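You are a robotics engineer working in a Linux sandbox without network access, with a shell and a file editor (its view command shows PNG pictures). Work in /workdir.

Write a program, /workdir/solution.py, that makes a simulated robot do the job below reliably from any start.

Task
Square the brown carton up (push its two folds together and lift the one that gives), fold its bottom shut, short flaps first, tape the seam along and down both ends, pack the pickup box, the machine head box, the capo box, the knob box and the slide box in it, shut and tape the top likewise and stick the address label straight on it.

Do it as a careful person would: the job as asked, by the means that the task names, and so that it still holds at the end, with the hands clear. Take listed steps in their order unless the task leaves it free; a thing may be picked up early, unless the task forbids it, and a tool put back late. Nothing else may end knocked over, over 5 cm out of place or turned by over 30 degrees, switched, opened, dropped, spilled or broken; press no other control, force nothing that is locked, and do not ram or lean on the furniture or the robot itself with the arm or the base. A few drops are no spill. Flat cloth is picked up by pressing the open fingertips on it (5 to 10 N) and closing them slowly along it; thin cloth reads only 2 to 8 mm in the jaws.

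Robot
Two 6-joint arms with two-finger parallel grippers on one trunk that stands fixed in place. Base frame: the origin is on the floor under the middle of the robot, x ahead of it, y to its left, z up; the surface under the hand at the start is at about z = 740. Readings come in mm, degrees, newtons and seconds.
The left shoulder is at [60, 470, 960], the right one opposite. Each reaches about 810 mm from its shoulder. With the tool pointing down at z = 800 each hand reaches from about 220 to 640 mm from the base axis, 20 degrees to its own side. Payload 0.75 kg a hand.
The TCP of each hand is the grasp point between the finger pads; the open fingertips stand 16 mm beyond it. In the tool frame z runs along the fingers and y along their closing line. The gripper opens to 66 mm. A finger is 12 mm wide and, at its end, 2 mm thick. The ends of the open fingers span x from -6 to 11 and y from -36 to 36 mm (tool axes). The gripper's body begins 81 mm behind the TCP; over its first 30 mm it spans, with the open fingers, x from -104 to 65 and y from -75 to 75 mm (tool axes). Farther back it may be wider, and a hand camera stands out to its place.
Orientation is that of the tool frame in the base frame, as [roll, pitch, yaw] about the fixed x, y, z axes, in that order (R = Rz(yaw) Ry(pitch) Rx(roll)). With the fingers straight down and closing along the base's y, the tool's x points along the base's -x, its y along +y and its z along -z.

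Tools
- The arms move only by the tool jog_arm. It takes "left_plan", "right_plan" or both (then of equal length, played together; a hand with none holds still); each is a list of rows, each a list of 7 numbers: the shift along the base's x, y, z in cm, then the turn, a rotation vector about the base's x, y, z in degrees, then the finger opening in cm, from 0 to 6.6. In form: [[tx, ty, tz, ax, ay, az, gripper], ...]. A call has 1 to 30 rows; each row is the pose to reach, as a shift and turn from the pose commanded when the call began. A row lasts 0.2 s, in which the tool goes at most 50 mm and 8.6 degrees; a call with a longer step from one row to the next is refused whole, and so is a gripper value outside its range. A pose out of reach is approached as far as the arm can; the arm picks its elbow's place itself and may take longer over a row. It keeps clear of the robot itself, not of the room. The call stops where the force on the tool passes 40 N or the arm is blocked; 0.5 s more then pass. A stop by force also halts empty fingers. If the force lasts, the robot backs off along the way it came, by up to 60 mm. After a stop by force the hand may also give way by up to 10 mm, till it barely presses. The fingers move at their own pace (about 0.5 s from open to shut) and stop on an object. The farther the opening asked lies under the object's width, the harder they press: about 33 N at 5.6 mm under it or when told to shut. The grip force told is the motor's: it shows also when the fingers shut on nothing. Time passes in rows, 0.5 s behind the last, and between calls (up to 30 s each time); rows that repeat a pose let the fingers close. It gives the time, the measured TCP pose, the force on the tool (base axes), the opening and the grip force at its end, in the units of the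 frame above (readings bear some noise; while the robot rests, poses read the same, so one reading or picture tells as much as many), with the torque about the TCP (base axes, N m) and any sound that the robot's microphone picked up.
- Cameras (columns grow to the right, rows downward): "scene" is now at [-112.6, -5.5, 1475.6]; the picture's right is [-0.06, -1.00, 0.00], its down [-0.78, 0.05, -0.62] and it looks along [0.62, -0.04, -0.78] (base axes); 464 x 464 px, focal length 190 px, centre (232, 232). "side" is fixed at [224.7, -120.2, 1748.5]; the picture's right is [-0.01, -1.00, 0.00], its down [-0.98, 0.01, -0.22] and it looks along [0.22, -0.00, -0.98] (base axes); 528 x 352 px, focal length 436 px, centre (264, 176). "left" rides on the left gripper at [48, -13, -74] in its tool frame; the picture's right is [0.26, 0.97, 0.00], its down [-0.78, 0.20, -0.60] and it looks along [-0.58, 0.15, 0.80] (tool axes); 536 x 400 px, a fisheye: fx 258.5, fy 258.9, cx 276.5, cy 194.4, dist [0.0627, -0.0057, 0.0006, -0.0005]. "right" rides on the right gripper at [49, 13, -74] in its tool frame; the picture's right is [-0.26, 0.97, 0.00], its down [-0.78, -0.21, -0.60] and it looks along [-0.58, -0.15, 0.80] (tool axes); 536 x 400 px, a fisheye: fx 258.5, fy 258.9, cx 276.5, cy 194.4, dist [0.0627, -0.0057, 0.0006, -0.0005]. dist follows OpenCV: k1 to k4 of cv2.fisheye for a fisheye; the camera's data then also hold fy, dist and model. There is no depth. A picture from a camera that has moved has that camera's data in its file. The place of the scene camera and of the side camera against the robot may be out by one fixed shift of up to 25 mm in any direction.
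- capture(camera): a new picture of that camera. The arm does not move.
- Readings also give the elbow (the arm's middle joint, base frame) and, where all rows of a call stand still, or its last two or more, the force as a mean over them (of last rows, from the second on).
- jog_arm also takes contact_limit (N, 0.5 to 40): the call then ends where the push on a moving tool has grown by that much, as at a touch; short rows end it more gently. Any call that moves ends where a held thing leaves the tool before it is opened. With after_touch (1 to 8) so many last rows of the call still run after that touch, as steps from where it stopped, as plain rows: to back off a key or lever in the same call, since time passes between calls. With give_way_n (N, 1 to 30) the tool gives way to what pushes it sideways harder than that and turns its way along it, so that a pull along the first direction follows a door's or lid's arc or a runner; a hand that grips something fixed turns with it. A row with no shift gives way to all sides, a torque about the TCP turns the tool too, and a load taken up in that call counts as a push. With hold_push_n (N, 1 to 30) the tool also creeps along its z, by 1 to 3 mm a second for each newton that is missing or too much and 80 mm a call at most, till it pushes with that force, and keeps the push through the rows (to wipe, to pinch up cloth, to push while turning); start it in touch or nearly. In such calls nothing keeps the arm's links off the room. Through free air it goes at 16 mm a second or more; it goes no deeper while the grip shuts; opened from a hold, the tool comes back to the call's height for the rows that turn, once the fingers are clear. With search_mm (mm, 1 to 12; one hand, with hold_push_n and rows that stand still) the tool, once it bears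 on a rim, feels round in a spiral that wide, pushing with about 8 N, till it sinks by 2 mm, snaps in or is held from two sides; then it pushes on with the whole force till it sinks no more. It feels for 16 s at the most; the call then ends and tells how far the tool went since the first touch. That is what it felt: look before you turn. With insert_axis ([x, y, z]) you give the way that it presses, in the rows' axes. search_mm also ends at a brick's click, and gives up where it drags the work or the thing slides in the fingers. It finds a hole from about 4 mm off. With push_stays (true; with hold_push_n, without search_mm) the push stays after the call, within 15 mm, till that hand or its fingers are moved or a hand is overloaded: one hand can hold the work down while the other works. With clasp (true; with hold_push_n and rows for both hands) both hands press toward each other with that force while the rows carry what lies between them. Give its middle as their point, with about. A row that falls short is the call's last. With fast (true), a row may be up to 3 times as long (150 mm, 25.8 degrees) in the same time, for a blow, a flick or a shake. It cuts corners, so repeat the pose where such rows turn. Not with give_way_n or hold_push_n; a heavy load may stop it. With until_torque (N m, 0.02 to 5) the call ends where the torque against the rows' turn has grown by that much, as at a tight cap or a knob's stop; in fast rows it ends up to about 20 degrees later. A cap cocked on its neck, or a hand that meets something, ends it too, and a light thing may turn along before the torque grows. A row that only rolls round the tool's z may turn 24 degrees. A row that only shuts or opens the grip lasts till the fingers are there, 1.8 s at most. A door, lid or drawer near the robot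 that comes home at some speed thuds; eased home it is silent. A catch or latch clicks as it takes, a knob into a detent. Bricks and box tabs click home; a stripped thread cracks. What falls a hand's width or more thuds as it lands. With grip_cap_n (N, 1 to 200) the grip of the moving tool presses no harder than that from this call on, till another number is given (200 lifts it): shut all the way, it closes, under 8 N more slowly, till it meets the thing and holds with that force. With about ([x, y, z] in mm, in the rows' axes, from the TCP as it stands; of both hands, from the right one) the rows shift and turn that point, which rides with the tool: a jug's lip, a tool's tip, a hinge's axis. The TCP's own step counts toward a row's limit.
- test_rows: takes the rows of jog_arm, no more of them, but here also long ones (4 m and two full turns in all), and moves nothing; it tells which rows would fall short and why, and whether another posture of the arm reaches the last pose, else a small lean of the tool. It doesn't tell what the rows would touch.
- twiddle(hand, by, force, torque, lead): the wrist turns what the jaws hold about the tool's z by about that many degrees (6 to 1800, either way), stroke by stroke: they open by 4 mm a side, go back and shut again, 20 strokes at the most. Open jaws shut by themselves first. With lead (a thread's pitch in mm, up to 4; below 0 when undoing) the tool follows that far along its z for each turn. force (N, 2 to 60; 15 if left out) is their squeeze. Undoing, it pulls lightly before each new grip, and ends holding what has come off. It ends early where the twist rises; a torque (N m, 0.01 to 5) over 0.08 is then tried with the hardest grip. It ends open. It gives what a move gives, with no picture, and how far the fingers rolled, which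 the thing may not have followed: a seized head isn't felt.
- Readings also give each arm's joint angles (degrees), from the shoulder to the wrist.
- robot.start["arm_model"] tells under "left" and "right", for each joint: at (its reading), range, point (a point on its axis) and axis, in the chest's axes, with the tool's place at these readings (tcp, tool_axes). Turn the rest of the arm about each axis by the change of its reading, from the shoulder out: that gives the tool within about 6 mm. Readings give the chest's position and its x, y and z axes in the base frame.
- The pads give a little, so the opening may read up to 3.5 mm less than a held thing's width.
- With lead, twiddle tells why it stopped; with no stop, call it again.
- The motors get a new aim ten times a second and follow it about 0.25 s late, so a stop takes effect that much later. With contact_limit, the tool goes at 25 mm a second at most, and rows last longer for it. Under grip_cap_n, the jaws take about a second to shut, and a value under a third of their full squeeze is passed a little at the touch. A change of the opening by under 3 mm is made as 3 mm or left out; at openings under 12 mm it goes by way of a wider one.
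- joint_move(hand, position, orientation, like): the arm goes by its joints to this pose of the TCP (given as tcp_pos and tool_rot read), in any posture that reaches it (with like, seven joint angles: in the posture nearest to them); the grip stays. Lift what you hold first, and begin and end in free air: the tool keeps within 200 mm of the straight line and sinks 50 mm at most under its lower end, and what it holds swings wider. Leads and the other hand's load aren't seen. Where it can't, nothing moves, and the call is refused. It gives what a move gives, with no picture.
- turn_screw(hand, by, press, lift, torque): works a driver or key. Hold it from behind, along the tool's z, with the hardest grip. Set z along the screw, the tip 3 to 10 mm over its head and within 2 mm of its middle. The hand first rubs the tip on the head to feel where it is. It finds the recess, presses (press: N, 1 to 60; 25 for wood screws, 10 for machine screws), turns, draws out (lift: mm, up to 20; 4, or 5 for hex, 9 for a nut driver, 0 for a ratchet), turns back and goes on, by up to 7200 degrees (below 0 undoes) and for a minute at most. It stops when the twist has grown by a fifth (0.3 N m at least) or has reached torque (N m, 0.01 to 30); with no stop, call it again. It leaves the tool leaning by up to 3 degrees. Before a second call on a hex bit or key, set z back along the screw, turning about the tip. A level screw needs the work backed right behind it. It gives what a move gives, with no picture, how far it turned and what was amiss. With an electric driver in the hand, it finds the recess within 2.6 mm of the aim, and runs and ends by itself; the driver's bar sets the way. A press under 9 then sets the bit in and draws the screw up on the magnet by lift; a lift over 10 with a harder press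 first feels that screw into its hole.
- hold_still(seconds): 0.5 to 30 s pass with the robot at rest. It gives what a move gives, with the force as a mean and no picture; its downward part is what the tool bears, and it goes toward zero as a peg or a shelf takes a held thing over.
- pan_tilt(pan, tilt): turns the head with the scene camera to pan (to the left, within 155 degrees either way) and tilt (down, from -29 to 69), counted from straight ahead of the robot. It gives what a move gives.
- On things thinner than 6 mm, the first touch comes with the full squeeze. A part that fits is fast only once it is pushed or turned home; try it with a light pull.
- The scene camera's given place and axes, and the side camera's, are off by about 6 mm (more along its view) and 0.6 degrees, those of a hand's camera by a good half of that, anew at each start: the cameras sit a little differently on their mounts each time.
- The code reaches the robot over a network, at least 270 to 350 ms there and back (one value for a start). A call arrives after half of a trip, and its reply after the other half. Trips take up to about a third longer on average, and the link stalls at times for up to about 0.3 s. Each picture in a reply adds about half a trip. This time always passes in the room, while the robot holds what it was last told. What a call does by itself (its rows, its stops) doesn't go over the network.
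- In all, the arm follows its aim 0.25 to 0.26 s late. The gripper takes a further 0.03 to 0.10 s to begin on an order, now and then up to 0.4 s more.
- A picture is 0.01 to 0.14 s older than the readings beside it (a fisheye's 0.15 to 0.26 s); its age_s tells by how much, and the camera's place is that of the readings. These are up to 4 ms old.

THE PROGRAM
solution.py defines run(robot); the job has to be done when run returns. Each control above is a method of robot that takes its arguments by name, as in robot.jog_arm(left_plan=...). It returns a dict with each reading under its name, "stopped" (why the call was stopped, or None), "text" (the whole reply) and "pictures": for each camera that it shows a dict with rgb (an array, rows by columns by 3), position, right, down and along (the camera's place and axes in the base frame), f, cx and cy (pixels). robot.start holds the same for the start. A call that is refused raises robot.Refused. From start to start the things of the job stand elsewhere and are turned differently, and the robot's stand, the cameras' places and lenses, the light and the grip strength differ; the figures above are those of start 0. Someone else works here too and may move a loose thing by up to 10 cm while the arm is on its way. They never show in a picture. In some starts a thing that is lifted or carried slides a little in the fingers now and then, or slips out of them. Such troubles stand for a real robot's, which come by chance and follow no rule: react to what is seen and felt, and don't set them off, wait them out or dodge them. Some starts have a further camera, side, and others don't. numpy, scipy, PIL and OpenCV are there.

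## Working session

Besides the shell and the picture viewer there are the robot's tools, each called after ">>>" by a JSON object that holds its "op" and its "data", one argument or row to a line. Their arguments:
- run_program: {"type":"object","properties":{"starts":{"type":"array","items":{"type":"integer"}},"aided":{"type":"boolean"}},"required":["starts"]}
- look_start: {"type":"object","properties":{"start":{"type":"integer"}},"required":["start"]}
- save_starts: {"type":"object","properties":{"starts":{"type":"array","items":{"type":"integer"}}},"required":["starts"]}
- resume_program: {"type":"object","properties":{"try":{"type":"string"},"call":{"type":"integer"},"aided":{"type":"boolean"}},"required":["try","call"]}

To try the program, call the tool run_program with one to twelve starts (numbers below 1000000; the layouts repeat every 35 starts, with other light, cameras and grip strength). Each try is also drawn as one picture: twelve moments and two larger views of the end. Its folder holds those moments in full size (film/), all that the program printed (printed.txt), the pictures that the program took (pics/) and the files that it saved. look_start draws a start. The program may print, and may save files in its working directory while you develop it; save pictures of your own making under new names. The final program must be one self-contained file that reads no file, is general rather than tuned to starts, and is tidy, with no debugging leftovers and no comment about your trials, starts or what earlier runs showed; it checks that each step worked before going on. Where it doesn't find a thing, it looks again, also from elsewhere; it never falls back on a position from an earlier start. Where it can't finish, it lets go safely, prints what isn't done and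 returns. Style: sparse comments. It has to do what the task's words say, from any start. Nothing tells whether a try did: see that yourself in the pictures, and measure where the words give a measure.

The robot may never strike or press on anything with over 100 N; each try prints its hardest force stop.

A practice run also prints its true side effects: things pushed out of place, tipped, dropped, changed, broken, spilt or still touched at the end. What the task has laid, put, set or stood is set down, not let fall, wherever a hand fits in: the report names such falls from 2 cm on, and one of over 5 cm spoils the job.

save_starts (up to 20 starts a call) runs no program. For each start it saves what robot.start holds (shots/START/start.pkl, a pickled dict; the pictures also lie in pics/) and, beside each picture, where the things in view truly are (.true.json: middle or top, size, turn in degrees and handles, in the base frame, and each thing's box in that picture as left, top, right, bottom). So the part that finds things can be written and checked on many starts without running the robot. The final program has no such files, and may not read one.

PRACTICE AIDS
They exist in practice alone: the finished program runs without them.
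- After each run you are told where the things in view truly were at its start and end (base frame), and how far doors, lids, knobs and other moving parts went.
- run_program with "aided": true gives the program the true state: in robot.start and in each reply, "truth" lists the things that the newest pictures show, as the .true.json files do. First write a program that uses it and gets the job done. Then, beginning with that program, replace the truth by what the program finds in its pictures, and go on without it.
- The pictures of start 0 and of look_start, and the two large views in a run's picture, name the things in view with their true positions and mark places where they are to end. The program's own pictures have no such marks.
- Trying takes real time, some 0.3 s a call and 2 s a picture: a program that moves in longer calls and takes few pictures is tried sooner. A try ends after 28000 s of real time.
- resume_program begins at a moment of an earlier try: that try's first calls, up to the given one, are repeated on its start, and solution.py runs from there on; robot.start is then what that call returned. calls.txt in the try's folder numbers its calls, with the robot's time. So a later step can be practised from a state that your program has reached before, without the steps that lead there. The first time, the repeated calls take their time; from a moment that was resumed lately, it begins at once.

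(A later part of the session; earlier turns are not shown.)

```bash
cd /workdir; cat dev/plans.py; cat dev/things.py
```

```text
# ---------------------------------------------------------------- plans: ways to do a move, each a list of legs

def inside(frame, plans):
    return [[[frame @ pose for pose in leg] for leg in plan] for plan in plans]


def around(pose, xs, ys, turns):
    """Places near a pose, as (cost, pose)."""
    return [(np.hypot(x, y) / 3 + abs(yaw), place(*(pose.p + V(x, y, 0)), pose.yaw + yaw)) for x, y, yaw in product(xs, ys, turns)]


def stop_plans(flat):
    """Shut fingers stand on the table against the carton's left fold."""
    def plan(head, roll):
        at = lambda s, z, lean: resting(V(s - LONG, 0, z), pointing(head, lean, roll), 0)
        return [[at(-16, 70, 32), at(-16, 14, 32)], [at(-16, -6, 32), at(7, -6, 32)], [at(4, -5, 41)], [at(-25, 15, 38)]]
    return inside(flat, [plan(head, roll) for head in (0, -12, 12, -24, 24) for roll in (90, -90)])


def prise_plans(flat, squeeze):
    """Open fingers push the right fold in and lift it."""
    def plan(lean):
        at = lambda x, z: resting(V(x, 0, z), pointing(180, lean), 66)
        end = LONG + 2 * WIDE
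        arc = lambda skew, more: at(LONG + 2 * WIDE * cosd(skew) - more, 2 * WIDE * sind(skew) - 6)
        return [[at(end + 16, 70), at(end + 16, 14)], [at(end + 16, -4), at(end - 18, -3)],
                [at(end - squeeze + 8, 12), at(end - squeeze, 26), arc(18, squeeze), arc(30, squeeze - 12), arc(42, 20)],
                [arc(skew, 14) for skew in (56, 70, 85)], [arc(60, 0), arc(40, -10), arc(30, -40)]]
    return inside(flat, [plan(lean) for lean in (49, 45, 53)])


def cradle_plans(tube, skew):
    """Open fingers take the upper right edge, bring it upright and bear down on it."""
    def plan(head, roll):
        def at(angle, deep, down=0.0):
            R = pointing(180 + head, min(55, 90 - angle / 2), roll)
            return tip(V(LONG + 163 * cosd(angle), 0, CARD + 163 * sind(angle) - down) + R[:, 2] * deep, R)
        arc = [at(angle, 24, max(0, angle - 50) * 0.15) for angle in np.linspace(min(skew + 8, 88), 90, 5)]
        return [[at(skew, -30) + EZ * 50, at(skew, -25)], [at(skew, 15), *arc], [arc[-1] + V(6, 0, -12)],
                [arc[-1] + V(x, 0, z) for x, z in ((12, 1), (24, 13), (66, 44))]]
    return inside(tube, [plan(head, roll) for head in (0, 8, -8) for roll in (90, -90)])


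def crease_plans(tube):
    """Shut fingers fold the left short flap in, which then keeps the tube square."""
    def plan(head, lean):
        R = pointing(head, lean)
        at = lambda a: tip(V(-LONG + 55 * sind(a) - 7 * cosd(a), 4 - HIGH / 2 - 55 * cosd(a) - 7 * sind(a), 80), R)
        return [[at(-25) + V(-35, 0, 70), at(-25) - EX * 15], [at(a) for a in (-15, 10, 35, 60, 80, 100, 118)],
                [at(80), at(40), at(5), at(-25) + V(-35, 0, 70)]]
    return inside(tube, [plan(head, lean) for lean in (68, 64, 60) for head in (55, 48, 63)])


def upend_way(carton, goal, swerve=np.zeros(3)):
    """The carton's middle on the way from lying to standing."""
    start, end = (rim @ Pose((0, 0, -HIGH / 2)) for rim in (carton.rim, goal))
    level = lambda pose: Pose(V(*pose.p[:2], TABLE + (128 if carton.floored else 175)) + swerve, pose.R)
    return [start, start + EZ * 25, *(level(start.toward(end, t)) for t in (0.25, 0.5, 0.75)), end + EZ * 24, end + EZ * 10, end]


def upend_plans(carton, goal, swerve=np.zeros(3)):
    """Pinch the upper long flap of the lying carton and stand the carton on its other end."""
    start, *carry, end = upend_way(carton, goal, swerve)

    def plan(slant, side, pitch):
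        hold = Pose((WIDE * cosd(carton.skew), WIDE * sind(carton.skew), HIGH / 2 + 50),
                    axes(V(-sind(slant), 0, -cosd(slant)), y=EY * side))
        grip = start @ hold.turned(-EX * pitch, hold.p)
        return [[grip @ Pose((0, 0, -62 / cosd(slant / 1.3)))], [grip], [pose @ hold for pose in carry], [end @ hold],
                [end @ hold + EZ * 75]]
    return [plan(slant * side, side, pitch) for pitch in (0, 10) for slant in (0, 18, 30, -16) for side in (1, -1)]


def short_flap_plans(rim):
    """The upper of two open fingers folds the left short flap."""
    def plan(lean, roll):
        at = lambda a: finger(on_flap(0, a, 66 * cosd(lean) - 1, 20, 3), pointing(0, lean, roll), EZ)
        return [[at(-20) + EZ * 70, at(-20)], [at(a) for a in (0, 20, 40, 60, 75, 90)], [at(60), at(20) + V(-30, 0, 25)]]
    return inside(rim, [plan(lean, roll) for lean in (42, 38, 34) for roll in (90, -90)])


def wedge_plans(rim):
    """Open fingers fold the right short flap, then hold both down from the gap between them."""
    def plan(head, y):
        R = pointing(head, 0)
        at = lambda a: tip(on_flap(1, a, 66, y, 3) - EX * 34, R)
        return [[at(-24) + EZ * 45, at(-24)], [at(a) for a in (0, 20, 40, 60, 75, 90)],
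                [tip(V(x, y, z), R) for x, z in ((12, -11), (-14, -13), (-3, -27))], [tip(V(10, y + 10, 95), R)]]
    return inside(rim, [plan(head, 44) for head in (90, -90)])


def near_flap_plans(rim, angle):
    """One of two open fingers folds the near long flap and bears down on it."""
    def plan(head, lean):
        at = lambda a, r, roll: finger(on_flap(2, a, r, -80), Rx(roll) @ pointing(head, lean), EY)
        fold = [at(*key) for key in ((0, 64, 0), (20, 64, 5), (40, 64, 10), (60, 62, 15), (75, 60, 20), (90, 60, 24))]
        return [[at(angle - 28, 64, 0) + V(-45, 0, 25), at(angle - 28, 64, 0)], fold + [fold[-1] - EZ * 17],
                [fold[-1] + V(0, -15, 75)]]
    return inside(rim, [plan(head, lean) for head in (0, -10, 10, -20) for lean in (45, 38, 52)])


def far_flap_plans(rim, angle):
    """Shut fingers draw the far long flap down."""
    def plan(head, lean):
        R = pointing(head, lean, head - 90)
        at = lambda a: tip(on_flap(3, a, 62, -60, 6), R)
        return [[tip(V(-30, 110 - angle, 100), R), at(angle - 30)], [at(a) for a in (0, 20, 40, 60, 75, 90)] + [at(90) - EZ * 10],
                [at(70), at(35) + EZ * 20, tip(V(20, 70, 110), R)]]
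    return inside(rim, [plan(head, lean) for head, lean in ((130, 25), (125, 30), (120, 35), (145, 25), (160, 30))])


def span_plans(rim):
    """Open fingers press both long flaps down across the seam."""
    def plan(head, lean, roll):
        at = lambda z: tip(V(-30, 0, z), pointing(head, lean, roll))
        return [[at(100), at(72)], [at(30), at(-25)], [at(45)]]
    return inside(rim, [plan(head, lean, roll) for roll in (0, 180) for lean in (45, 38, 52) for head in (0, -10, 10)])


def steady_plans(rim):
    """Fingertips bear on the carton's top beside the gun's way."""
    def plan(x, head, lean, roll):
        at = lambda z: tip(V(x, 60, z), pointing(head, lean, roll))
        return [[at(45)], [at(-10)], [at(-26)], [at(60)]]
    return inside(rim, [plan(x, head, lean, roll) for roll in (0, 180, 90, -90) for x in (-60, -30)
                        for head in (-50, -35, -65) for lean in (50, 42)])


def tape_plans(rim, hold):
    """The roller goes up the right end wall, along the seam and down the left one, the gun tilted as far as may be."""
    def plan(tilt):
        legs = [[(165, 45, 15), (165, -52, 15), (140, -52, 15)], [(96, -52, 15), (96, -34, 15)],
                [(96, -5, 15), (116, 4, 15), (124, 14, 15), (121, 22, 15), (111, 21, 15), (106, 3, 15), (32, 3, 12)],
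                [(-40, 3, -12), (-100, 3, -38), (-122, 3, tilt + 7), (-132, 3, tilt), (-122, 0, tilt)],
                [(-112, -4, tilt), (-110, -18, tilt), (-107, -38, tilt)], [(-150, -40, tilt + 5), (-180, 0, -30), (-190, 85, 0)]]
        return [[gun_at(*key) @ hold for key in leg] for leg in legs]
    return inside(rim, [plan(tilt) for tilt in (-67, -63, -58, -52)])


def clasp_way(start, end, quarter):
    """The point between the hands, as they move the carton and turn it by a quarter or not at all."""
    high = TABLE + 166
    heights = [start.p[2] + 18, high - 8, high, high, high, high - 25, end.p[2] + 15] if quarter else [start.p[2] + 8] * 7
    return [Pose(V(*(start.p + (end.p - start.p) * t)[:2], z), Rz(start.yaw + wrap(end.yaw - start.yaw) * t) @ Rx(-quarter * t))
            for t, z in zip((0, 0, 0.1, 0.3, 0.5, 0.7, 0.9, 1, 1), (start.p[2], *heights, end.p[2]))]


def clasp_plans(arm, start, end, quarter):
    """One hand's part in moving the carton between two hands that press on its end walls."""
    first, *carry, last = clasp_way(start, end, quarter)

    def plan(slant, bias, roll):
        up = Rx(bias + quarter / 2) @ EZ
        R = axes(EX * arm.side * cosd(slant) - up * sind(slant), x=-up) @ Rz(roll)
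        hand = lambda off: tip(-EX * arm.side * (LONG + 2 + off + 3 * sind(slant)), R)
        return [[first @ hand(30) + EZ * 40, first @ hand(18)], [first @ hand(-14)], [pose @ hand(-14) for pose in carry],
                [last @ hand(-14)], [last @ hand(25), last @ hand(50) + EZ * 30]]
    return [plan(slant, bias, roll) for bias in (0, 15, -15, 28, -28) for slant in ((46, 52) if quarter else (40, 32, 25))
            for roll in (90, -90)]


def spread_plans(arm, rim, angle):
    """Each hand bends one long flap outward from within."""
    k, heads, leans = (3, (0, -12, 12), (33, 38, 28)) if arm.side > 0 else (2, (90, 105, 120), (22, 30, 15))

    def plan(head, lean, roll):
        at = lambda a: tip(on_flap(k, a, 66, -20, -4), pointing(head, lean, roll))
        return [[at(angle + 13) + EZ * 60, at(angle + 13)], [at(a) for a in (-2, -16, -30, -45)], [at(-25), at(-8) + EZ * 45]]
    return inside(rim, [plan(head, lean, roll) for roll in (0, 180, 90, -90) for lean in leans for head in heads
                        if roll != 180 or k == 2])


def drag_plans(arm, start, end, xs):
    """Fingertips press on the flat carton and take it along."""
    way = [start.toward(end, t) for t in (0.25, 0.5, 0.75, 1)]

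    def plan(spot, head, lean, roll):
        R = pointing(heading((start @ spot + end @ spot) / 2 - arm.shoulder) + head, lean, roll)
        at = lambda frame, z: tip(frame @ spot + EZ * z, R)
        lag = 7 * unit(end @ spot - start @ spot + EZ * 1e-6)
        return [[at(start, 75), at(start, 13)], [at(frame, 13) + lag for frame in way], [at(end, 0), at(end, 75)]]
    return [plan(V(x, y, 9), head, lean, roll) for y in (0, 40) for x in xs
            for lean in (8, 16, 24, 33, 42) for head in (0, 30, -30) for roll in (0, 180)]


def box_holds(size, packing=False):
    """Ways to take a box across its width, the plainest first, as the tool in the box's frame."""
    most = min(16, size[0] / 2 - 18)
    if packing:
        keys = [(lean, 180, -most) for lean in (0, 10, 18)]
    else:
        keys = [(lean, roll, 8 * sind(lean)) for lean in (0, 14, 28, 40) for roll in (0, 180)]
        keys += [(40, 0, -most / 2), (45, 0, -most / 2), (45, 180, -most / 2), (50, 0, -most / 2), (48, 0, 16 - size[0] / 2)]
    return [place(0, 0, 0, end) @ tip(V(x, 0, size[2] / 2 - 17), pointing(0, lean, roll))
            for lean, roll, x in keys for end in (0, 180)]


def rake_plans(arm, box, size, hook, out):
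    """Shut fingers draw a far box against a direction: by the far edge of one end, which also turns it, or by its top."""
    x, y, _ = box.R.T @ out

    def plan(end, head, lean):
        R = pointing(heading(box.p - arm.shoulder) + head, lean)
        point = box @ V(end * (size[0] / 2 - (11 if hook else 18)), np.sign(y) * (size[1] / 2 if hook else 4 * abs(y)), size[2] / 2)
        at = lambda ahead, z: tip(point + out * ahead + EZ * z, R)
        first, depth = (24, -8) if hook else (4, -5)
        return [[at(first, 75), at(first, 20)], [at(first, depth)], [at(first - 68, depth)], [at(first - 62, 70)]]
    ends = [end for end in (-np.sign(x), np.sign(x)) if end * x < 0.3]
    return [plan(end, head, lean) for end in ends for lean in (42, 47, 51, 35, 29, 23) for head in (0, 12, -12, 30)
            if abs(y) > 0.5 or not hook]


def finger_balls(tool, opening):
    points = [(0, side * (opening / 2 + out), z) for side in (1, -1) for out, z in ((2, 10), (7, -8))]
    return np.column_stack([tool @ np.array(points), [5, 9] * 2])


def over(tool, height, tilt):
    """A pose above another; a tilt on the way keeps the wrist from passing through its straight."""
    return tool.turned(unit(np.cross(EZ, tool.R[:, 2])) * tilt * height / 150, tool.p) + EZ * height


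def hoists(gun):
    """The gun tips head down as it rises, its head just over the table, so that its weight can't turn it in the fingers.
    A swing about the head keeps the wrist from passing through its straight."""
    head = V(152, -50, -29)
    return [[gun @ Pose(head + V(-back * draw, 0, z), Rz(swing * min(1, pitch / 22)) @ Ry(pitch)) @ Pose(-head)
             for pitch, back, z in ((0, 0, 4), (10, 0, 5), (22, 12, 5), (40, 40, 5), (60, 90, 5), (62, 110, 55))]
            for swing, draw in ((12, 1), (24, 1), (36, 1), (0, 2.2), (24, 2.2))]


def gun_plans(gun):
    """Where the wrist can't roll as far as the handle asks, the fingers take it askew and turn it."""
    def plans(lean, tilt, skew):
        turned, hold = gun.turned(EZ * skew, gun @ HANDLE), Pose(HANDLE, pointing(0, lean, 180))
        return [[[over(turned @ hold, z, tilt) for z in (100, 50)], [turned @ hold + EZ * 2], [pose @ hold for pose in way]]
                for way in hoists(turned)]
    return sum((plans(lean, tilt, skew) for skew in (0, 8) for lean in (48, 44, 53) for tilt in (0, 20, -20)), [])


def label_holds():
    return [tip(V(17 - LABEL[0] / 2, 0, 0), pointing(0, 63, roll) @ Ry(skew))
            for skew in (0, 15, -15, 30, -30) for roll in (90, -90)]


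def label_spot(rim, arm):
    """The label's place on the near long flap, turned as a hand brings it."""
    return rim @ place(0, -WIDE / 2, CARD / 2, 90 - 90 * arm.side)


def peel_plan(label, hold):
    at = lambda back, z: label @ (hold + V(-back, 0, z))
    return [[at(70, 50), at(40, 3)], [at(0, 3)], [at(10, 6), at(60, 20), at(105, 40), at(115, 130)]]


def lay_plan(spot, hold):
    """The drooping label meets the carton with its free end first."""
    at = lambda ahead, z: spot @ (hold + V(ahead, 0, z))
    return [[at(27, 110), at(27, 80)], [at(27, 64), at(18, 50), at(8, 32), at(2, 16), at(0, 6)], [at(-18, 11), at(-50, 16), at(-90, 70)]]


def dab_plans(spot, xs):
    """Shut fingertips press the label down, a strip at a time; a wipe would drag the carton along."""
    def plan(head, lean, roll):
        at = lambda x, z: tip(V(x, 0, z), pointing(head, lean, roll))
        return [[at(xs[0] + 25, 70), at(xs[0], 25)], [at(x, z) for x in xs for z in (12, -8, 12)][:-1], [at(xs[-1], 70)]]
    return inside(spot, [plan(head, lean, roll) for head in (150, 180, 120) for lean in (30, 20, 40) for roll in (0, 90, -90)])


# ---------------------------------------------------------------- the things

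LONG, WIDE, HIGH, FLAP, CARD = 122.0, 82.0, 101.0, 81.0, 3.3
INNER = V(120, 80)
BOXES = {"pickup box": V(88, 52, 38), "machine head box": V(96, 52, 32), "capo box": V(78, 42, 26),
         "knob box": V(56, 40, 28), "slide box": V(72, 32, 32)}
LABEL, FEEDER = V(114, 76, 0), V(118, 120, 75)
ROLL, ROLLER, HANDLE = V(34.5, 8, 0), V(141, -50, 0), V(-52, -18.4, 0)
# Where both hands can work on the standing carton, and the heights of its rim when it is bottom up and upright.
WORK, BOTTOM_UP, UPRIGHT = place(378, -182, TABLE, -52), HIGH + FLAP, HIGH + CARD / 2
INWARD = (EX, -EX, EY, -EY)


def cuboid(size):
    ring = np.array([(1, 1, 1), (1, -1, 1), (-1, -1, 1), (-1, 1, 1)])
    return np.array([np.roll(ring, k, 1) * side for k in range(3) for side in (1, -1)]) * np.divide(size, 2)


def drum(centre, radius, height):
    stave = cuboid((2 * radius, 0.4 * radius, height))[:4]
    return np.vstack([place(*centre, yaw) @ stave for yaw in np.arange(8) * 22.5])


def edge_points(faces, count=6):
    """Points round each face, and the directions of the edges that they lie on."""
    along = (np.roll(faces, -1, 1) - faces)[:, :, None] / count + np.zeros((count, 1))
    return (faces[:, :, None] + along * (np.arange(count)[:, None] + 0.5)).reshape(-1, 3), along.reshape(-1, 3)


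class Carton:
    """Lying, its frame is on the table under the lowest wall and its open end is toward -y.
    Standing, its frame is in the middle of the upper rim. The flaps are those of the open end."""

    def __init__(self, frame, standing=False, skew=90.0, flaps=(0, 0, 0, 0), floored=False):
        self.frame, self.standing, self.skew, self.floored = frame, standing, skew, floored
        self.flaps = np.array(flaps, float)

    @property
    def rim(self):
        if self.standing:
            return self.frame
        return self.frame @ Pose((INNER[1] * cosd(self.skew), -HIGH / 2, CARD + INNER[1] * sind(self.skew)), Rx(90))

    def faces(self):
        """Walls and flaps as rectangles, in the base frame."""
        across = INNER[1] * V(cosd(self.skew), sind(self.skew), 0)
        corner = lambda i, j: EX * INNER[0] * i + across * j
        hinges = [(corner(-1, 1), corner(-1, -1)), (corner(1, -1), corner(1, 1)),
                  (corner(-1, -1), corner(1, -1)), (corner(1, 1), corner(-1, 1))]
        faces = []
        for k, (a, b) in enumerate(hinges):
            inward, drop = np.cross(EZ, unit(b - a)), EZ * (4 if k < 2 else 0)
            a, b = a - inward * CARD / 2, b - inward * CARD / 2
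            faces.append([a - drop, b - drop, b + drop - EZ * HIGH, a + drop - EZ * HIGH])
            for base, up, angle in ((-drop, EZ, self.flaps[k]), (drop - EZ * HIGH, -EZ, 90 * self.floored)):
                out = FLAP * (up * cosd(angle) + inward * sind(angle))
                c, d = a + base + unit(b - a) * 3, b + base - unit(b - a) * 3
                faces.append([c, d, d + out, c + out])
        return self.rim @ np.array(faces)

    def skin(self):
        faces = self.faces()
        normal = np.cross(faces[:, 1] - faces[:, 0], faces[:, 2] - faces[:, 1])[:, None]
        normal *= CARD / 2 / np.linalg.norm(normal, axis=2, keepdims=True)
        return np.vstack([faces + normal, faces - normal])

    def sweep(self, way, skip=0):
        """Points all over the carton as it goes along with a way's poses."""
        points = way[0].inv() @ edge_points(self.faces())[0]
        return np.vstack([pose @ points for pose in dense(way, 40, 15)[skip:]])

    def block(self):
        points = self.frame.inv() @ self.faces().reshape(-1, 3)
        low, high = points.min(0), points.max(0)
        return self.frame @ Pose((low + high) / 2), high - low + 4


def on_flap(k, angle, radius, along=0.0, off=5.0):
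    """A point over the outer face of a flap, in the rim's frame."""
    inward = INWARD[k]
    hinge = -inward * LONG - EZ * 4 + EY * along if k < 2 else -inward * WIDE + EX * along
    return hinge + radius * (EZ * cosd(angle) + inward * sind(angle)) + off * (EZ * sind(angle) - inward * cosd(angle))


def gun_at(x, z, tilt):
    """The tape gun with its roller at a place over the seam, in the rim's frame."""
    R = np.stack([-EZ, EX, -EY], 1) @ Rz(-tilt)
    return Pose(V(x, 0, z) - R @ ROLLER, R)
```

```bash
cd /workdir; cat dev/core.py
```

```text
import re
from contextlib import suppress
from copy import copy
from itertools import islice, product

import cv2
import numpy as np
from scipy import ndimage
from scipy.spatial import cKDTree
from scipy.spatial.transform import Rotation


class Trouble(Exception):
    """A step failed in a way that the program can't mend."""


class Mishap(Trouble):
    """A move ended early; the step may be tried again."""


# ---------------------------------------------------------------- geometry

def V(*a):
    return np.array(a, float)


EX, EY, EZ = np.eye(3)
TABLE = 740.0


def unit(v):
    v = np.asarray(v, float)
    return v / np.linalg.norm(v)


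def sind(a):
    return np.sin(np.radians(a))


def cosd(a):
    return np.cos(np.radians(a))


def wrap(a, period=360.0):
    return (a + period / 2) % period - period / 2


def heading(v):
    return np.degrees(np.arctan2(v[1], v[0]))


def Rx(a):
    c, s = cosd(a), sind(a)
    return np.array([[1, 0, 0], [0, c, -s], [0, s, c]])


def Ry(a):
    c, s = cosd(a), sind(a)
    return np.array([[c, 0, s], [0, 1, 0], [-s, 0, c]])


def Rz(a):
    c, s = cosd(a), sind(a)
    return np.array([[c, -s, 0], [s, c, 0], [0, 0, 1]])


def turn(v):
    return cv2.Rodrigues(np.radians(np.asarray(v, float)))[0]


def turn_of(R):
    return Rotation.from_matrix(R).as_rotvec(degrees=True)


def axes(z, x=None, y=None):
    z = unit(z)
    x = unit(np.cross(y, z)) if x is None else unit(x - z * np.dot(x, z))
    return np.stack([x, np.cross(z, x), z], 1)


class Pose:
    def __init__(self, p=(0, 0, 0), R=np.eye(3)):
        self.p, self.R = np.array(p, float), np.array(R, float)

    def __matmul__(self, other):
        if isinstance(other, Pose):
            return Pose(self.p + self.R @ other.p, self.R @ other.R)
        return np.asarray(other, float) @ self.R.T + self.p

    def __add__(self, shift):
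        return Pose(self.p + shift, self.R)

    def __sub__(self, shift):
        return Pose(self.p - shift, self.R)

    @property
    def yaw(self):
        return heading(self.R[:, 0])

    def inv(self):
        return Pose(-self.R.T @ self.p, self.R.T)

    def toward(self, other, t):
        return Pose(self.p + (other.p - self.p) * t, turn(turn_of(other.R @ self.R.T) * t) @ self.R)

    def gap(self, other):
        return np.linalg.norm(other.p - self.p), np.linalg.norm(turn_of(other.R @ self.R.T))

    def turned(self, by, about):
        R = turn(by)
        return Pose(about + R @ (self.p - about), R @ self.R)


def place(x, y, z, yaw):
    return Pose((x, y, z), Rz(yaw))


def pointing(head, lean, roll=0.0):
    """Tool axes: fingers leaning from straight down toward a heading, rolled about themselves."""
    return Rz(head) @ Ry(180 - lean) @ Rz(roll)


def tip(point, R):
    """The tool pose that has the middle of the fingertips at a point."""
    return Pose(point - R[:, 2] * 16, R)


def finger(point, R, side, opening=66.0):
    """The tool pose that has one fingertip, the one toward a side, at a point."""
    return tip(point - R[:, 1] * np.sign(R[:, 1] @ side) * (opening / 2 + 1), R)


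def resting(point, R, opening):
    """The tool pose that has the fingertips' lowest edge level with a point and their foremost edge over it."""
    corners = np.array([[x, y * (opening / 2 + 2), 16] for x in (-6, 6) for y in (-1, 1)]) @ R.T
    ahead, low = unit(R[:, 2] * V(1, 1, 0)), corners[:, 2].min()
    return Pose(point - EZ * low - ahead * (corners[corners[:, 2] < low + 12] @ ahead).max(), R)


# ---------------------------------------------------------------- arms

UPPER, FORE, HAND, CRANK = 305.85, 300.0, 199.8, 11.23
Q_LOW, Q_HIGH = V(-173, -102, 26, -172, -102, -171), V(173, 71, 175, 172, 123, 171)
SAG = V(0, 0.567, 0.245, 2.19, 1.02, 3.0)
STICTION = V(0.19, 0.45, 0.32, 0.15, 0.26, 0.3)
HAND_BALLS = np.array([[0, 0, -160, 42], [0, 0, -120, 42], [0, 50, -96, 34], [0, -50, -96, 34], [-83, 0, -125, 34],
                       [-45, 0, -110, 26], [52, 0, -76, 22], [0, 0, -55, 34], [0, 0, -22, 18], [2, 0, 6, 10]], float)


def clearance(a, b):
    return (np.linalg.norm(a[:, None, :3] - b[None, :, :3], axis=2) - a[:, None, 3] - b[None, :, 3]).min()


def dense(poses, step=25.0, swing=6.0):
    out = poses[:1]
    for a, b in zip(poses, poses[1:]):
        count = max(1, int(np.ceil(max(np.divide(a.gap(b), (step, swing))))))
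        out += [a.toward(b, (i + 1) / count) for i in range(count)]
    return out


def dots(points):
    """Points as balls without size."""
    return np.column_stack([points, np.zeros(len(points))])


def gauge(blocks):
    """For blocks given as (pose, size): a function that tells how far each of some balls is from the nearest."""
    p, R, half = (np.array(a) for a in zip(*((pose.p, pose.R, np.divide(size, 2)) for pose, size in blocks)))

    def gaps(balls):
        d = np.abs((balls[None, :, :3] - p[:, None]) @ R) - half[:, None]
        return (np.linalg.norm(np.maximum(d, 0), axis=2) + np.minimum(d.max(2), 0)).min(0) - balls[:, 3]
    return gaps


class Room(dict):
    """What the arms must keep off: named blocks, and points that fill all else that stands on the table."""

    def __init__(self):
        super().__init__(table=(Pose((500, 0, TABLE - 100)), (1400, 3000, 200)),
                         stand=(Pose((-130, 0, 730)), (600, 1400, 200)), mast=(Pose((-130, 0, 1200)), (120, 120, 800)))
        self.clutter = cKDTree(np.zeros((1, 3)))

    def gauge(self, ignore=()):
        gaps = gauge([block for name, block in self.items() if not name.startswith(ignore)])
        return lambda balls: np.minimum(gaps(balls), self.clutter.query(balls[:, :3], distance_upper_bound=100)[0] - balls[:, 3])


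class Arm:
    def __init__(self, name, start):
        self.name = name
        self.side = 1.0 if name == "left" else -1.0
        self.shoulder = V(60, 470 * self.side, 960)
        self.offset, self.shift = np.zeros(6), np.zeros(3)
        self.way, self.trim = np.zeros(6), np.zeros(6)
        self.astray = False
        self.bear()
        self.read(start)
        self.grip = 0.0 if start[name + '_grip_force'] > 5 else min(self.width, 66.0)
        self.q = self.q_now
        self.sent = self.fk(self.q + self.lead(self.q, self.way))

    def read(self, reply):
        self.q_now = np.array(reply[self.name + "_joint angles"], float)[[0, 1, 3, 4, 5, 6]]
        self.raw = Pose(reply[self.name + "_tcp_pos"],
                        Rotation.from_euler("xyz", reply[self.name + "_tool_rot"], degrees=True).as_matrix())
        self.force = np.array(reply[self.name + "_contact_force"], float)
        self.moment = np.array(reply[self.name + "_moment"], float)
        self.width = reply[self.name + "_gripper_width"]

    def bear(self, load=0.0, cargo=np.zeros((0, 4))):
        """What the hand carries: its mass in kg, and its shape as balls in the tool's frame."""
        self.load, self.cargo = load, cargo

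    @property
    def now(self):
        return self.true(self.q_now) @ self.fk(self.q_now).inv() @ self.raw

    @property
    def aim(self):
        return self.true(self.q)

    def true(self, q):
        return self.fk(q + self.offset) + self.shift

    def chain(self, q):
        s = -self.side
        A = Rz(s * q[0])
        elbow = self.shoulder + A @ Ry(q[1] + CRANK) @ EZ * UPPER
        B = A @ Ry(q[1] + q[2] - 90)
        wrist = elbow + B[:, 0] * FORE
        C = B @ Rx(s * q[3])
        D = C @ Ry(q[4]) @ Rx(s * q[5])
        spin = np.array([s * EZ, A[:, 1], A[:, 1], s * B[:, 0], C[:, 1], s * D[:, 0]])
        return Pose(wrist + D[:, 0] * HAND, D @ Ry(90)), elbow, wrist, spin

    def fk(self, q):
        return self.chain(q)[0]

    def balls(self, q):
        """The arm as balls: rows of x, y, z, radius."""
        tool, elbow, wrist, _ = self.chain(q + self.offset)
        t, hand = np.arange(1, 7)[:, None] / 6, np.vstack([HAND_BALLS, self.cargo])
        points = np.vstack([self.shoulder + (elbow - self.shoulder) * t, elbow + (wrist - elbow) * t,
                            tool @ hand[:, :3]])
        return np.column_stack([points + self.shift, np.r_[[48] * 6, [40] * 6, hand[:, 3]]])

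    def elbow_room(self, balls):
        """How far the hand keeps off the arm's own foot and upper arm."""
        out = np.linalg.norm(balls[10:, :2] - self.shoulder[:2], axis=1) + np.maximum(balls[10:, 2] - 1020, 0) / 2
        return min((out - balls[10:, 3]).min() - 108, clearance(balls[12:], balls[:4]) + 20)

    def postures(self, pose):
        raw = pose - self.shift
        s = -self.side
        d = raw.p - raw.R[:, 2] * HAND - self.shoulder
        r, D = np.hypot(d[0], d[1]), np.linalg.norm(d)
        if D > UPPER + FORE - 1 or r < 60:
            return []
        a = np.degrees(np.arctan2(r, d[2]) - np.arccos((UPPER ** 2 + D * D - FORE ** 2) / (2 * UPPER * D)))
        f = np.degrees(np.arctan2(UPPER * cosd(a) - d[2], r - UPPER * sind(a)))
        M = (Rz(heading(d)) @ Ry(f)).T @ raw.R @ Ry(-90)
        found = []
        for k in (1, -1):
            q = V(s * heading(d), a - CRANK, f + 90 - a + CRANK,
                  s * np.degrees(np.arctan2(k * M[1, 0], -k * M[2, 0])),
                  k * np.degrees(np.arccos(np.clip(M[0, 0], -1, 1))),
                  s * np.degrees(np.arctan2(k * M[0, 1], k * M[0, 2]))) - self.offset
            if np.all(q >= Q_LOW) and np.all(q <= Q_HIGH):
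                found.append(q)
        return found

    def ik(self, pose, near):
        return min(self.postures(pose), key=lambda q: np.abs(q - near).max(), default=None)

    def lead(self, q, way):
        """What to add to the joint angles so that the soft, sticky joints come to rest at q."""
        tool, elbow, wrist, spin = self.chain(q)
        pivots = np.array([self.shoulder, self.shoulder, elbow, wrist, wrist, wrist])
        lever = lambda p: np.cross(spin, p - pivots)[:, 2] / 1000
        moment = (1 + self.load) * lever(tool.p) + 3.65 * lever(wrist) - 0.038 * np.cross(spin, tool.R[:, 0])[:, 2]
        moment[1] += 1.56 * lever(elbow)[1]
        sag = -moment * SAG
        return self.trim - sag + way * (STICTION + 0.56 * np.abs(sag))

    def follow(self, poses, start=None):
        """Joint angles along poses, or None where the arm can't follow them in one posture."""
        q, path = self.q if start is None else start, []
        for pose in poses:
            nxt = self.ik(pose, q)
            if nxt is None or np.abs(nxt - q).max() > 45:
                return None
            path.append(nxt)
            q = nxt
        return path


class Rig:
    def __init__(self, robot):
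        self.robot = robot
        self.left, self.right = Arm("left", robot.start), Arm("right", robot.start)
        self.arms = (self.left, self.right)
        self.reply = robot.start
        self.room, self.sounds = Room(), []
        self.dice = np.random.default_rng(0)

    def other(self, arm):
        return self.right if arm is self.left else self.left

    def take(self, reply):
        self.reply = reply
        self.sounds += [line for line in reply["text"].split("\n") if "heard" in line]
        for arm in self.arms:
            arm.read(reply)
        return reply

    def resync(self, arm):
        """After a stop, what the motors are told is known only roughly."""
        arm.q, arm.astray = arm.q_now, True
        arm.sent = arm.fk(arm.q + arm.lead(arm.q, arm.way))

    def by_joints(self, arm, q):
        """A short move in joint space, which also makes the command known again after a stop."""
        arm.trim, way = np.zeros(6), np.clip(arm.way + (q - arm.q) / 0.15, -1, 1)
        pose = arm.fk(q + arm.lead(q, way))
        try:
            self.take(self.robot.joint_move(
                hand=arm.name, position=pose.p.tolist(), like=np.insert(q, 2, 0).tolist(),
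                orientation=Rotation.from_matrix(pose.R).as_euler("xyz", degrees=True).tolist()))
        except self.robot.Refused:
            log('JOINT MOVE refused')
            return False
        arm.q, arm.way, arm.sent, arm.astray = q, way, pose, False
        return True

    def play(self, tracks, **options):
        """Run joint tracks {arm: [(q, grip)]} of one length. Tells why they stopped, if they did."""
        last, steps = {arm: (arm.q, arm.way, arm.sent, arm.grip) for arm in tracks}, []
        for goals in zip(*tracks.values()):
            step = {}
            for arm, (q, grip) in zip(tracks, goals):
                way = np.clip(last[arm][1] + (q - last[arm][0]) / 0.15, -1, 1)
                step[arm] = (q, way, arm.fk(q + arm.lead(q, way)), grip)
            parts = int(max(max(np.divide(last[arm][2].gap(step[arm][2]), (48, 8.3))) for arm in tracks)) + 1
            steps += [{arm: (q, way, last[arm][2].toward(pose, (i + 1) / parts), grip)
                       for arm, (q, way, pose, grip) in step.items()} for i in range(parts)]
            last = step
        for first in range(0, len(steps), 30):
            batch = steps[first:first + 30]
            plans = {arm.name + "_plan": [[*((pose.p - arm.sent.p) / 10).tolist(),
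                                           *turn_of(pose.R @ arm.sent.R.T).tolist(), float(grip) / 10]
                                          for _, _, pose, grip in (step[arm] for step in batch)] for arm in tracks}
            reply = self.take(self.robot.jog_arm(**plans, **options))
            stop = reply["stopped"]
            for arm in tracks:
                arm.q, arm.way, arm.sent, arm.grip = batch[-1][arm]
                if arm.name + " hand out of reach" in reply["text"]:
                    stop = stop or "out of reach"
            if stop:
                for arm in self.arms if "measured one" in stop and "force" in stop else tracks:
                    self.resync(arm)
                log('STOP', stop, [l for l in reply['text'].split('\n') if 'reach' in l])
                row = re.search(r"row (\d+).*left the tool", stop)
                if row and not any(arm.load for arm in tracks):
                    rest = steps[first + int(row.group(1)):] or steps[-1:]
                    return self.play({arm: [(step[arm][0], step[arm][3]) for step in rest] for arm in tracks}, **options)
                return stop
        return None

    def move(self, ways, step=25.0, swing=6.0, **options):
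        """Straight moves through way points: {arm: [pose or (pose, grip)]}, the lists of one length."""
        ways = {arm: way if isinstance(way, list) else [way] for arm, way in ways.items()}
        at = {arm: (arm.aim, arm.grip) for arm in ways}
        poses, grips = {arm: [] for arm in ways}, {arm: [] for arm in ways}
        for k in range(len(next(iter(ways.values())))):
            goal = {arm: way[k] if isinstance(way[k], tuple) else (way[k], at[arm][1]) for arm, way in ways.items()}
            count = max(1, *(int(np.ceil(max(np.divide(at[arm][0].gap(goal[arm][0]), (step, swing))) - 1e-6))
                             for arm in ways))
            for arm in ways:
                poses[arm] += [at[arm][0].toward(goal[arm][0], (i + 1) / count) for i in range(count)]
                grips[arm] += [goal[arm][1]] * count
            at = goal
        tracks = {}
        for arm in ways:
            path = arm.follow(poses[arm])
            if path is None:
                raise Mishap(f"the {arm.name} arm can't reach {np.round(poses[arm][-1].p)}")
            tracks[arm] = list(zip(path, grips[arm]))
        stop = self.play(tracks, **options)
        if stop:
            raise Mishap(stop)

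    def rate(self, arm, poses, ignore=(), beside=None, lenient=False):
        """The best way for an arm along poses: (cost, joint path). The cost is infinite where there is none."""
        poses, gap, best = dense(poses), self.room.gauge(ignore), (np.inf, None)
        for first in arm.postures(poses[0]):
            path = arm.follow(poses, first)
            if path is None:
                continue
            Q = np.array(path)
            shapes = [arm.balls(q) for q in path[::2] + path[-1:]]
            balls = np.vstack(shapes)
            free = min(gap(balls).min(), np.inf if beside is None else clearance(balls, beside) + 10,
                       *map(arm.elbow_room, shapes))
            slack = min((Q - Q_LOW).min(), (Q_HIGH - Q).min())
            jerk = np.abs(np.diff(Q, axis=0)).max(initial=0)
            if free > (-12 if lenient else -4) and slack > (1.5 if lenient else 4) and jerk < (32 if lenient else 25):
                cost = (max(0, 20 - free, 26 - 3 * free) + max(0, 15 - slack, 51 - 10 * slack) + max(0, jerk - 10)
                        + max(0, 20 - np.abs(Q[:, 4]).min()) / 2 + np.abs(first - arm.q).max() / 60)
                best = min(best, (cost, path), key=lambda b: b[0])
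        return best

    def route(self, arm, goal, ignore=()):
        """Joint way points to a posture, clear of the room and the other arm."""
        gap, beside = self.room.gauge(ignore), self.other(arm).balls(self.other(arm).q)

        def free(q):
            balls = arm.balls(q)
            return min(gap(balls).min(), clearance(balls, beside), arm.elbow_room(balls))

        def legs(a, b):
            # The rolls can't be steered while the wrist is nearly straight.
            if a[4] * b[4] > 0 and (abs(a[3] - b[3]) < 6 or min(abs(a[4]), abs(b[4])) > 18):
                return [[b]]
            bent = lambda q, like: np.r_[q[:4], np.copysign(max(q[4] * np.sign(like[4]), 22), like[4]), q[5]]
            return [[bent(a, like), bent(b, like), b] for like in (a, b)]

        ends = [(q, free(q)) for q in (arm.q, goal)]

        def passable(a, b):
            for t in np.linspace(0, 1, int(np.abs((b - a) * V(1, 1, 1, 0.5, 0.5, 0.3)).max() / 2.5) + 2)[1:]:
                q = a + (b - a) * t
                need = min(20, *(room - 3 + np.abs(q - end).max() / 2 for end, room in ends))
                if np.any(q < np.minimum(Q_LOW, arm.q)) or np.any(q > np.maximum(Q_HIGH, arm.q)) or free(q) < need:
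                    return False
            return True

        def through(stops):
            way = [arm.q]
            for stop in stops:
                leg = next((leg for leg in legs(way[-1], stop) if all(map(passable, way[-1:] + leg, leg))), None)
                if leg is None:
                    return None
                way += leg
            return way[1:]

        raised = lambda q, by: q - V(0, by, 0, 0, 0, 0)
        tries = [[goal]] + [[raised(arm.q, a), raised(goal, b), goal]
                            for a, b in ((12, 12), (0, 25), (25, 0), (25, 25), (40, 40))]
        for k in range(300):
            if k >= len(tries):
                jolt = lambda: self.dice.normal(0, 1, 6) * V(20, 15, 20, 25, 30, 30)
                tries.append([raised(arm.q, 25) + jolt(), raised(goal, 25) + jolt(), goal])
            way = through(tries[k])
            if way:
                return way
        raise Mishap(f"the {arm.name} arm finds no free way")

    def pass_through(self, arm, way, grip, **options):
        """Go by joint way points. Tells why the arm stopped, if it did."""
        track, at, arm.trim = [], arm.q, np.zeros(6)
        for q in way:
            if q[4] * at[4] < 0:
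                stop, track = track and self.play({arm: track}, **options), []
                if stop:
                    return stop
                if self.by_joints(arm, q):
                    at = q
            probe = [arm.fk(at + (q - at) * t) for t in np.linspace(0, 1, 13)]
            steps = np.array([a.gap(b) for a, b in zip(probe, probe[1:])]).max(0) * 12
            count = int(np.ceil(max(steps[0] / 32, steps[1] / 6.5, np.abs(q - at).max() / 9) - 1e-3))
            track += [(at + (q - at) * (i + 1) / count, grip) for i in range(count)]
            at = q
        return self.play({arm: track or [(at, grip)]}, **options) if track or grip != arm.grip else None

    def travel(self, arm, goal, grip=None, ignore=(), **options):
        grip = arm.grip if grip is None else grip
        for _ in range(3):
            stop = self.pass_through(arm, self.route(arm, goal, ignore), grip, **options)
            if np.abs(arm.q_now - goal).max() < 12 and not stop:
                if arm.astray:
                    self.by_joints(arm, goal)
                return
            log('TRAVEL MISS', arm.name, stop, arm.q_now, goal)
            if np.abs(arm.q_now - arm.q).max() > 12:
                self.resync(arm)
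        raise Mishap(f"the {arm.name} arm doesn't get where it is sent")

    def choose(self, arm, plans, ignore=(), beside=None, lenient=False):
        """The best of some plans, each a list of legs of poses: (cost, plan, joint path)."""
        best = (np.inf, None, None)
        for k, plan in enumerate(plans):
            cost, path = self.rate(arm, sum(plan, []), ignore, beside, lenient)
            if cost + 0.1 * k < best[0]:
                best = (cost + 0.1 * k, plan, path)
            if best[0] < 2.5 + 0.1 * k:
                break
        return best

    def begin(self, arm, plans, grip=None, ignore=(), beside=None, **options):
        """Go to the start of the best of some plans, and give that plan."""
        other = self.other(arm)
        beside = other.balls(other.q) if beside is None else beside
        cost, plan, path = self.choose(arm, plans, ignore, beside, lenient=True)
        log('begin', __import__('sys')._getframe(1).f_code.co_name, arm.name, round(cost, 1), plan and [i for i, p in enumerate(plans) if p is plan], len(plans), path and path[0])
        if plan is None:
            log('WHY', explain(self, arm, plans, ignore, beside))
            raise Mishap(f"the {arm.name} arm can't work at {np.round(plans[0][-1][-1].p)}")
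        self.travel(arm, path[0], grip, **options)
        return plan

    def settle(self, *arms, within=1.5, tries=3):
        """Take out what is left between the aim and the reading. For free air only."""
        for _ in range(tries):
            off = [arm for arm in arms if arm.now.gap(arm.aim)[0] > within or arm.now.gap(arm.aim)[1] > 1.0]
            if not off:
                return
            for arm in off:
                miss = arm.q - arm.q_now
                miss[np.abs(miss) < 0.07] = 0
                arm.trim = np.clip(arm.trim + 0.8 * miss, -4, 4)
                arm.way = np.where(miss == 0, arm.way, np.sign(miss))
            self.play({arm: [(arm.q, arm.grip)] for arm in off})

    def fingers(self, arm, grip, **options):
        arm.grip = grip
        self.take(self.robot.jog_arm(**{arm.name + "_plan": [[0, 0, 0, 0, 0, 0, grip / 10]]}, **options))
        return arm.width
```

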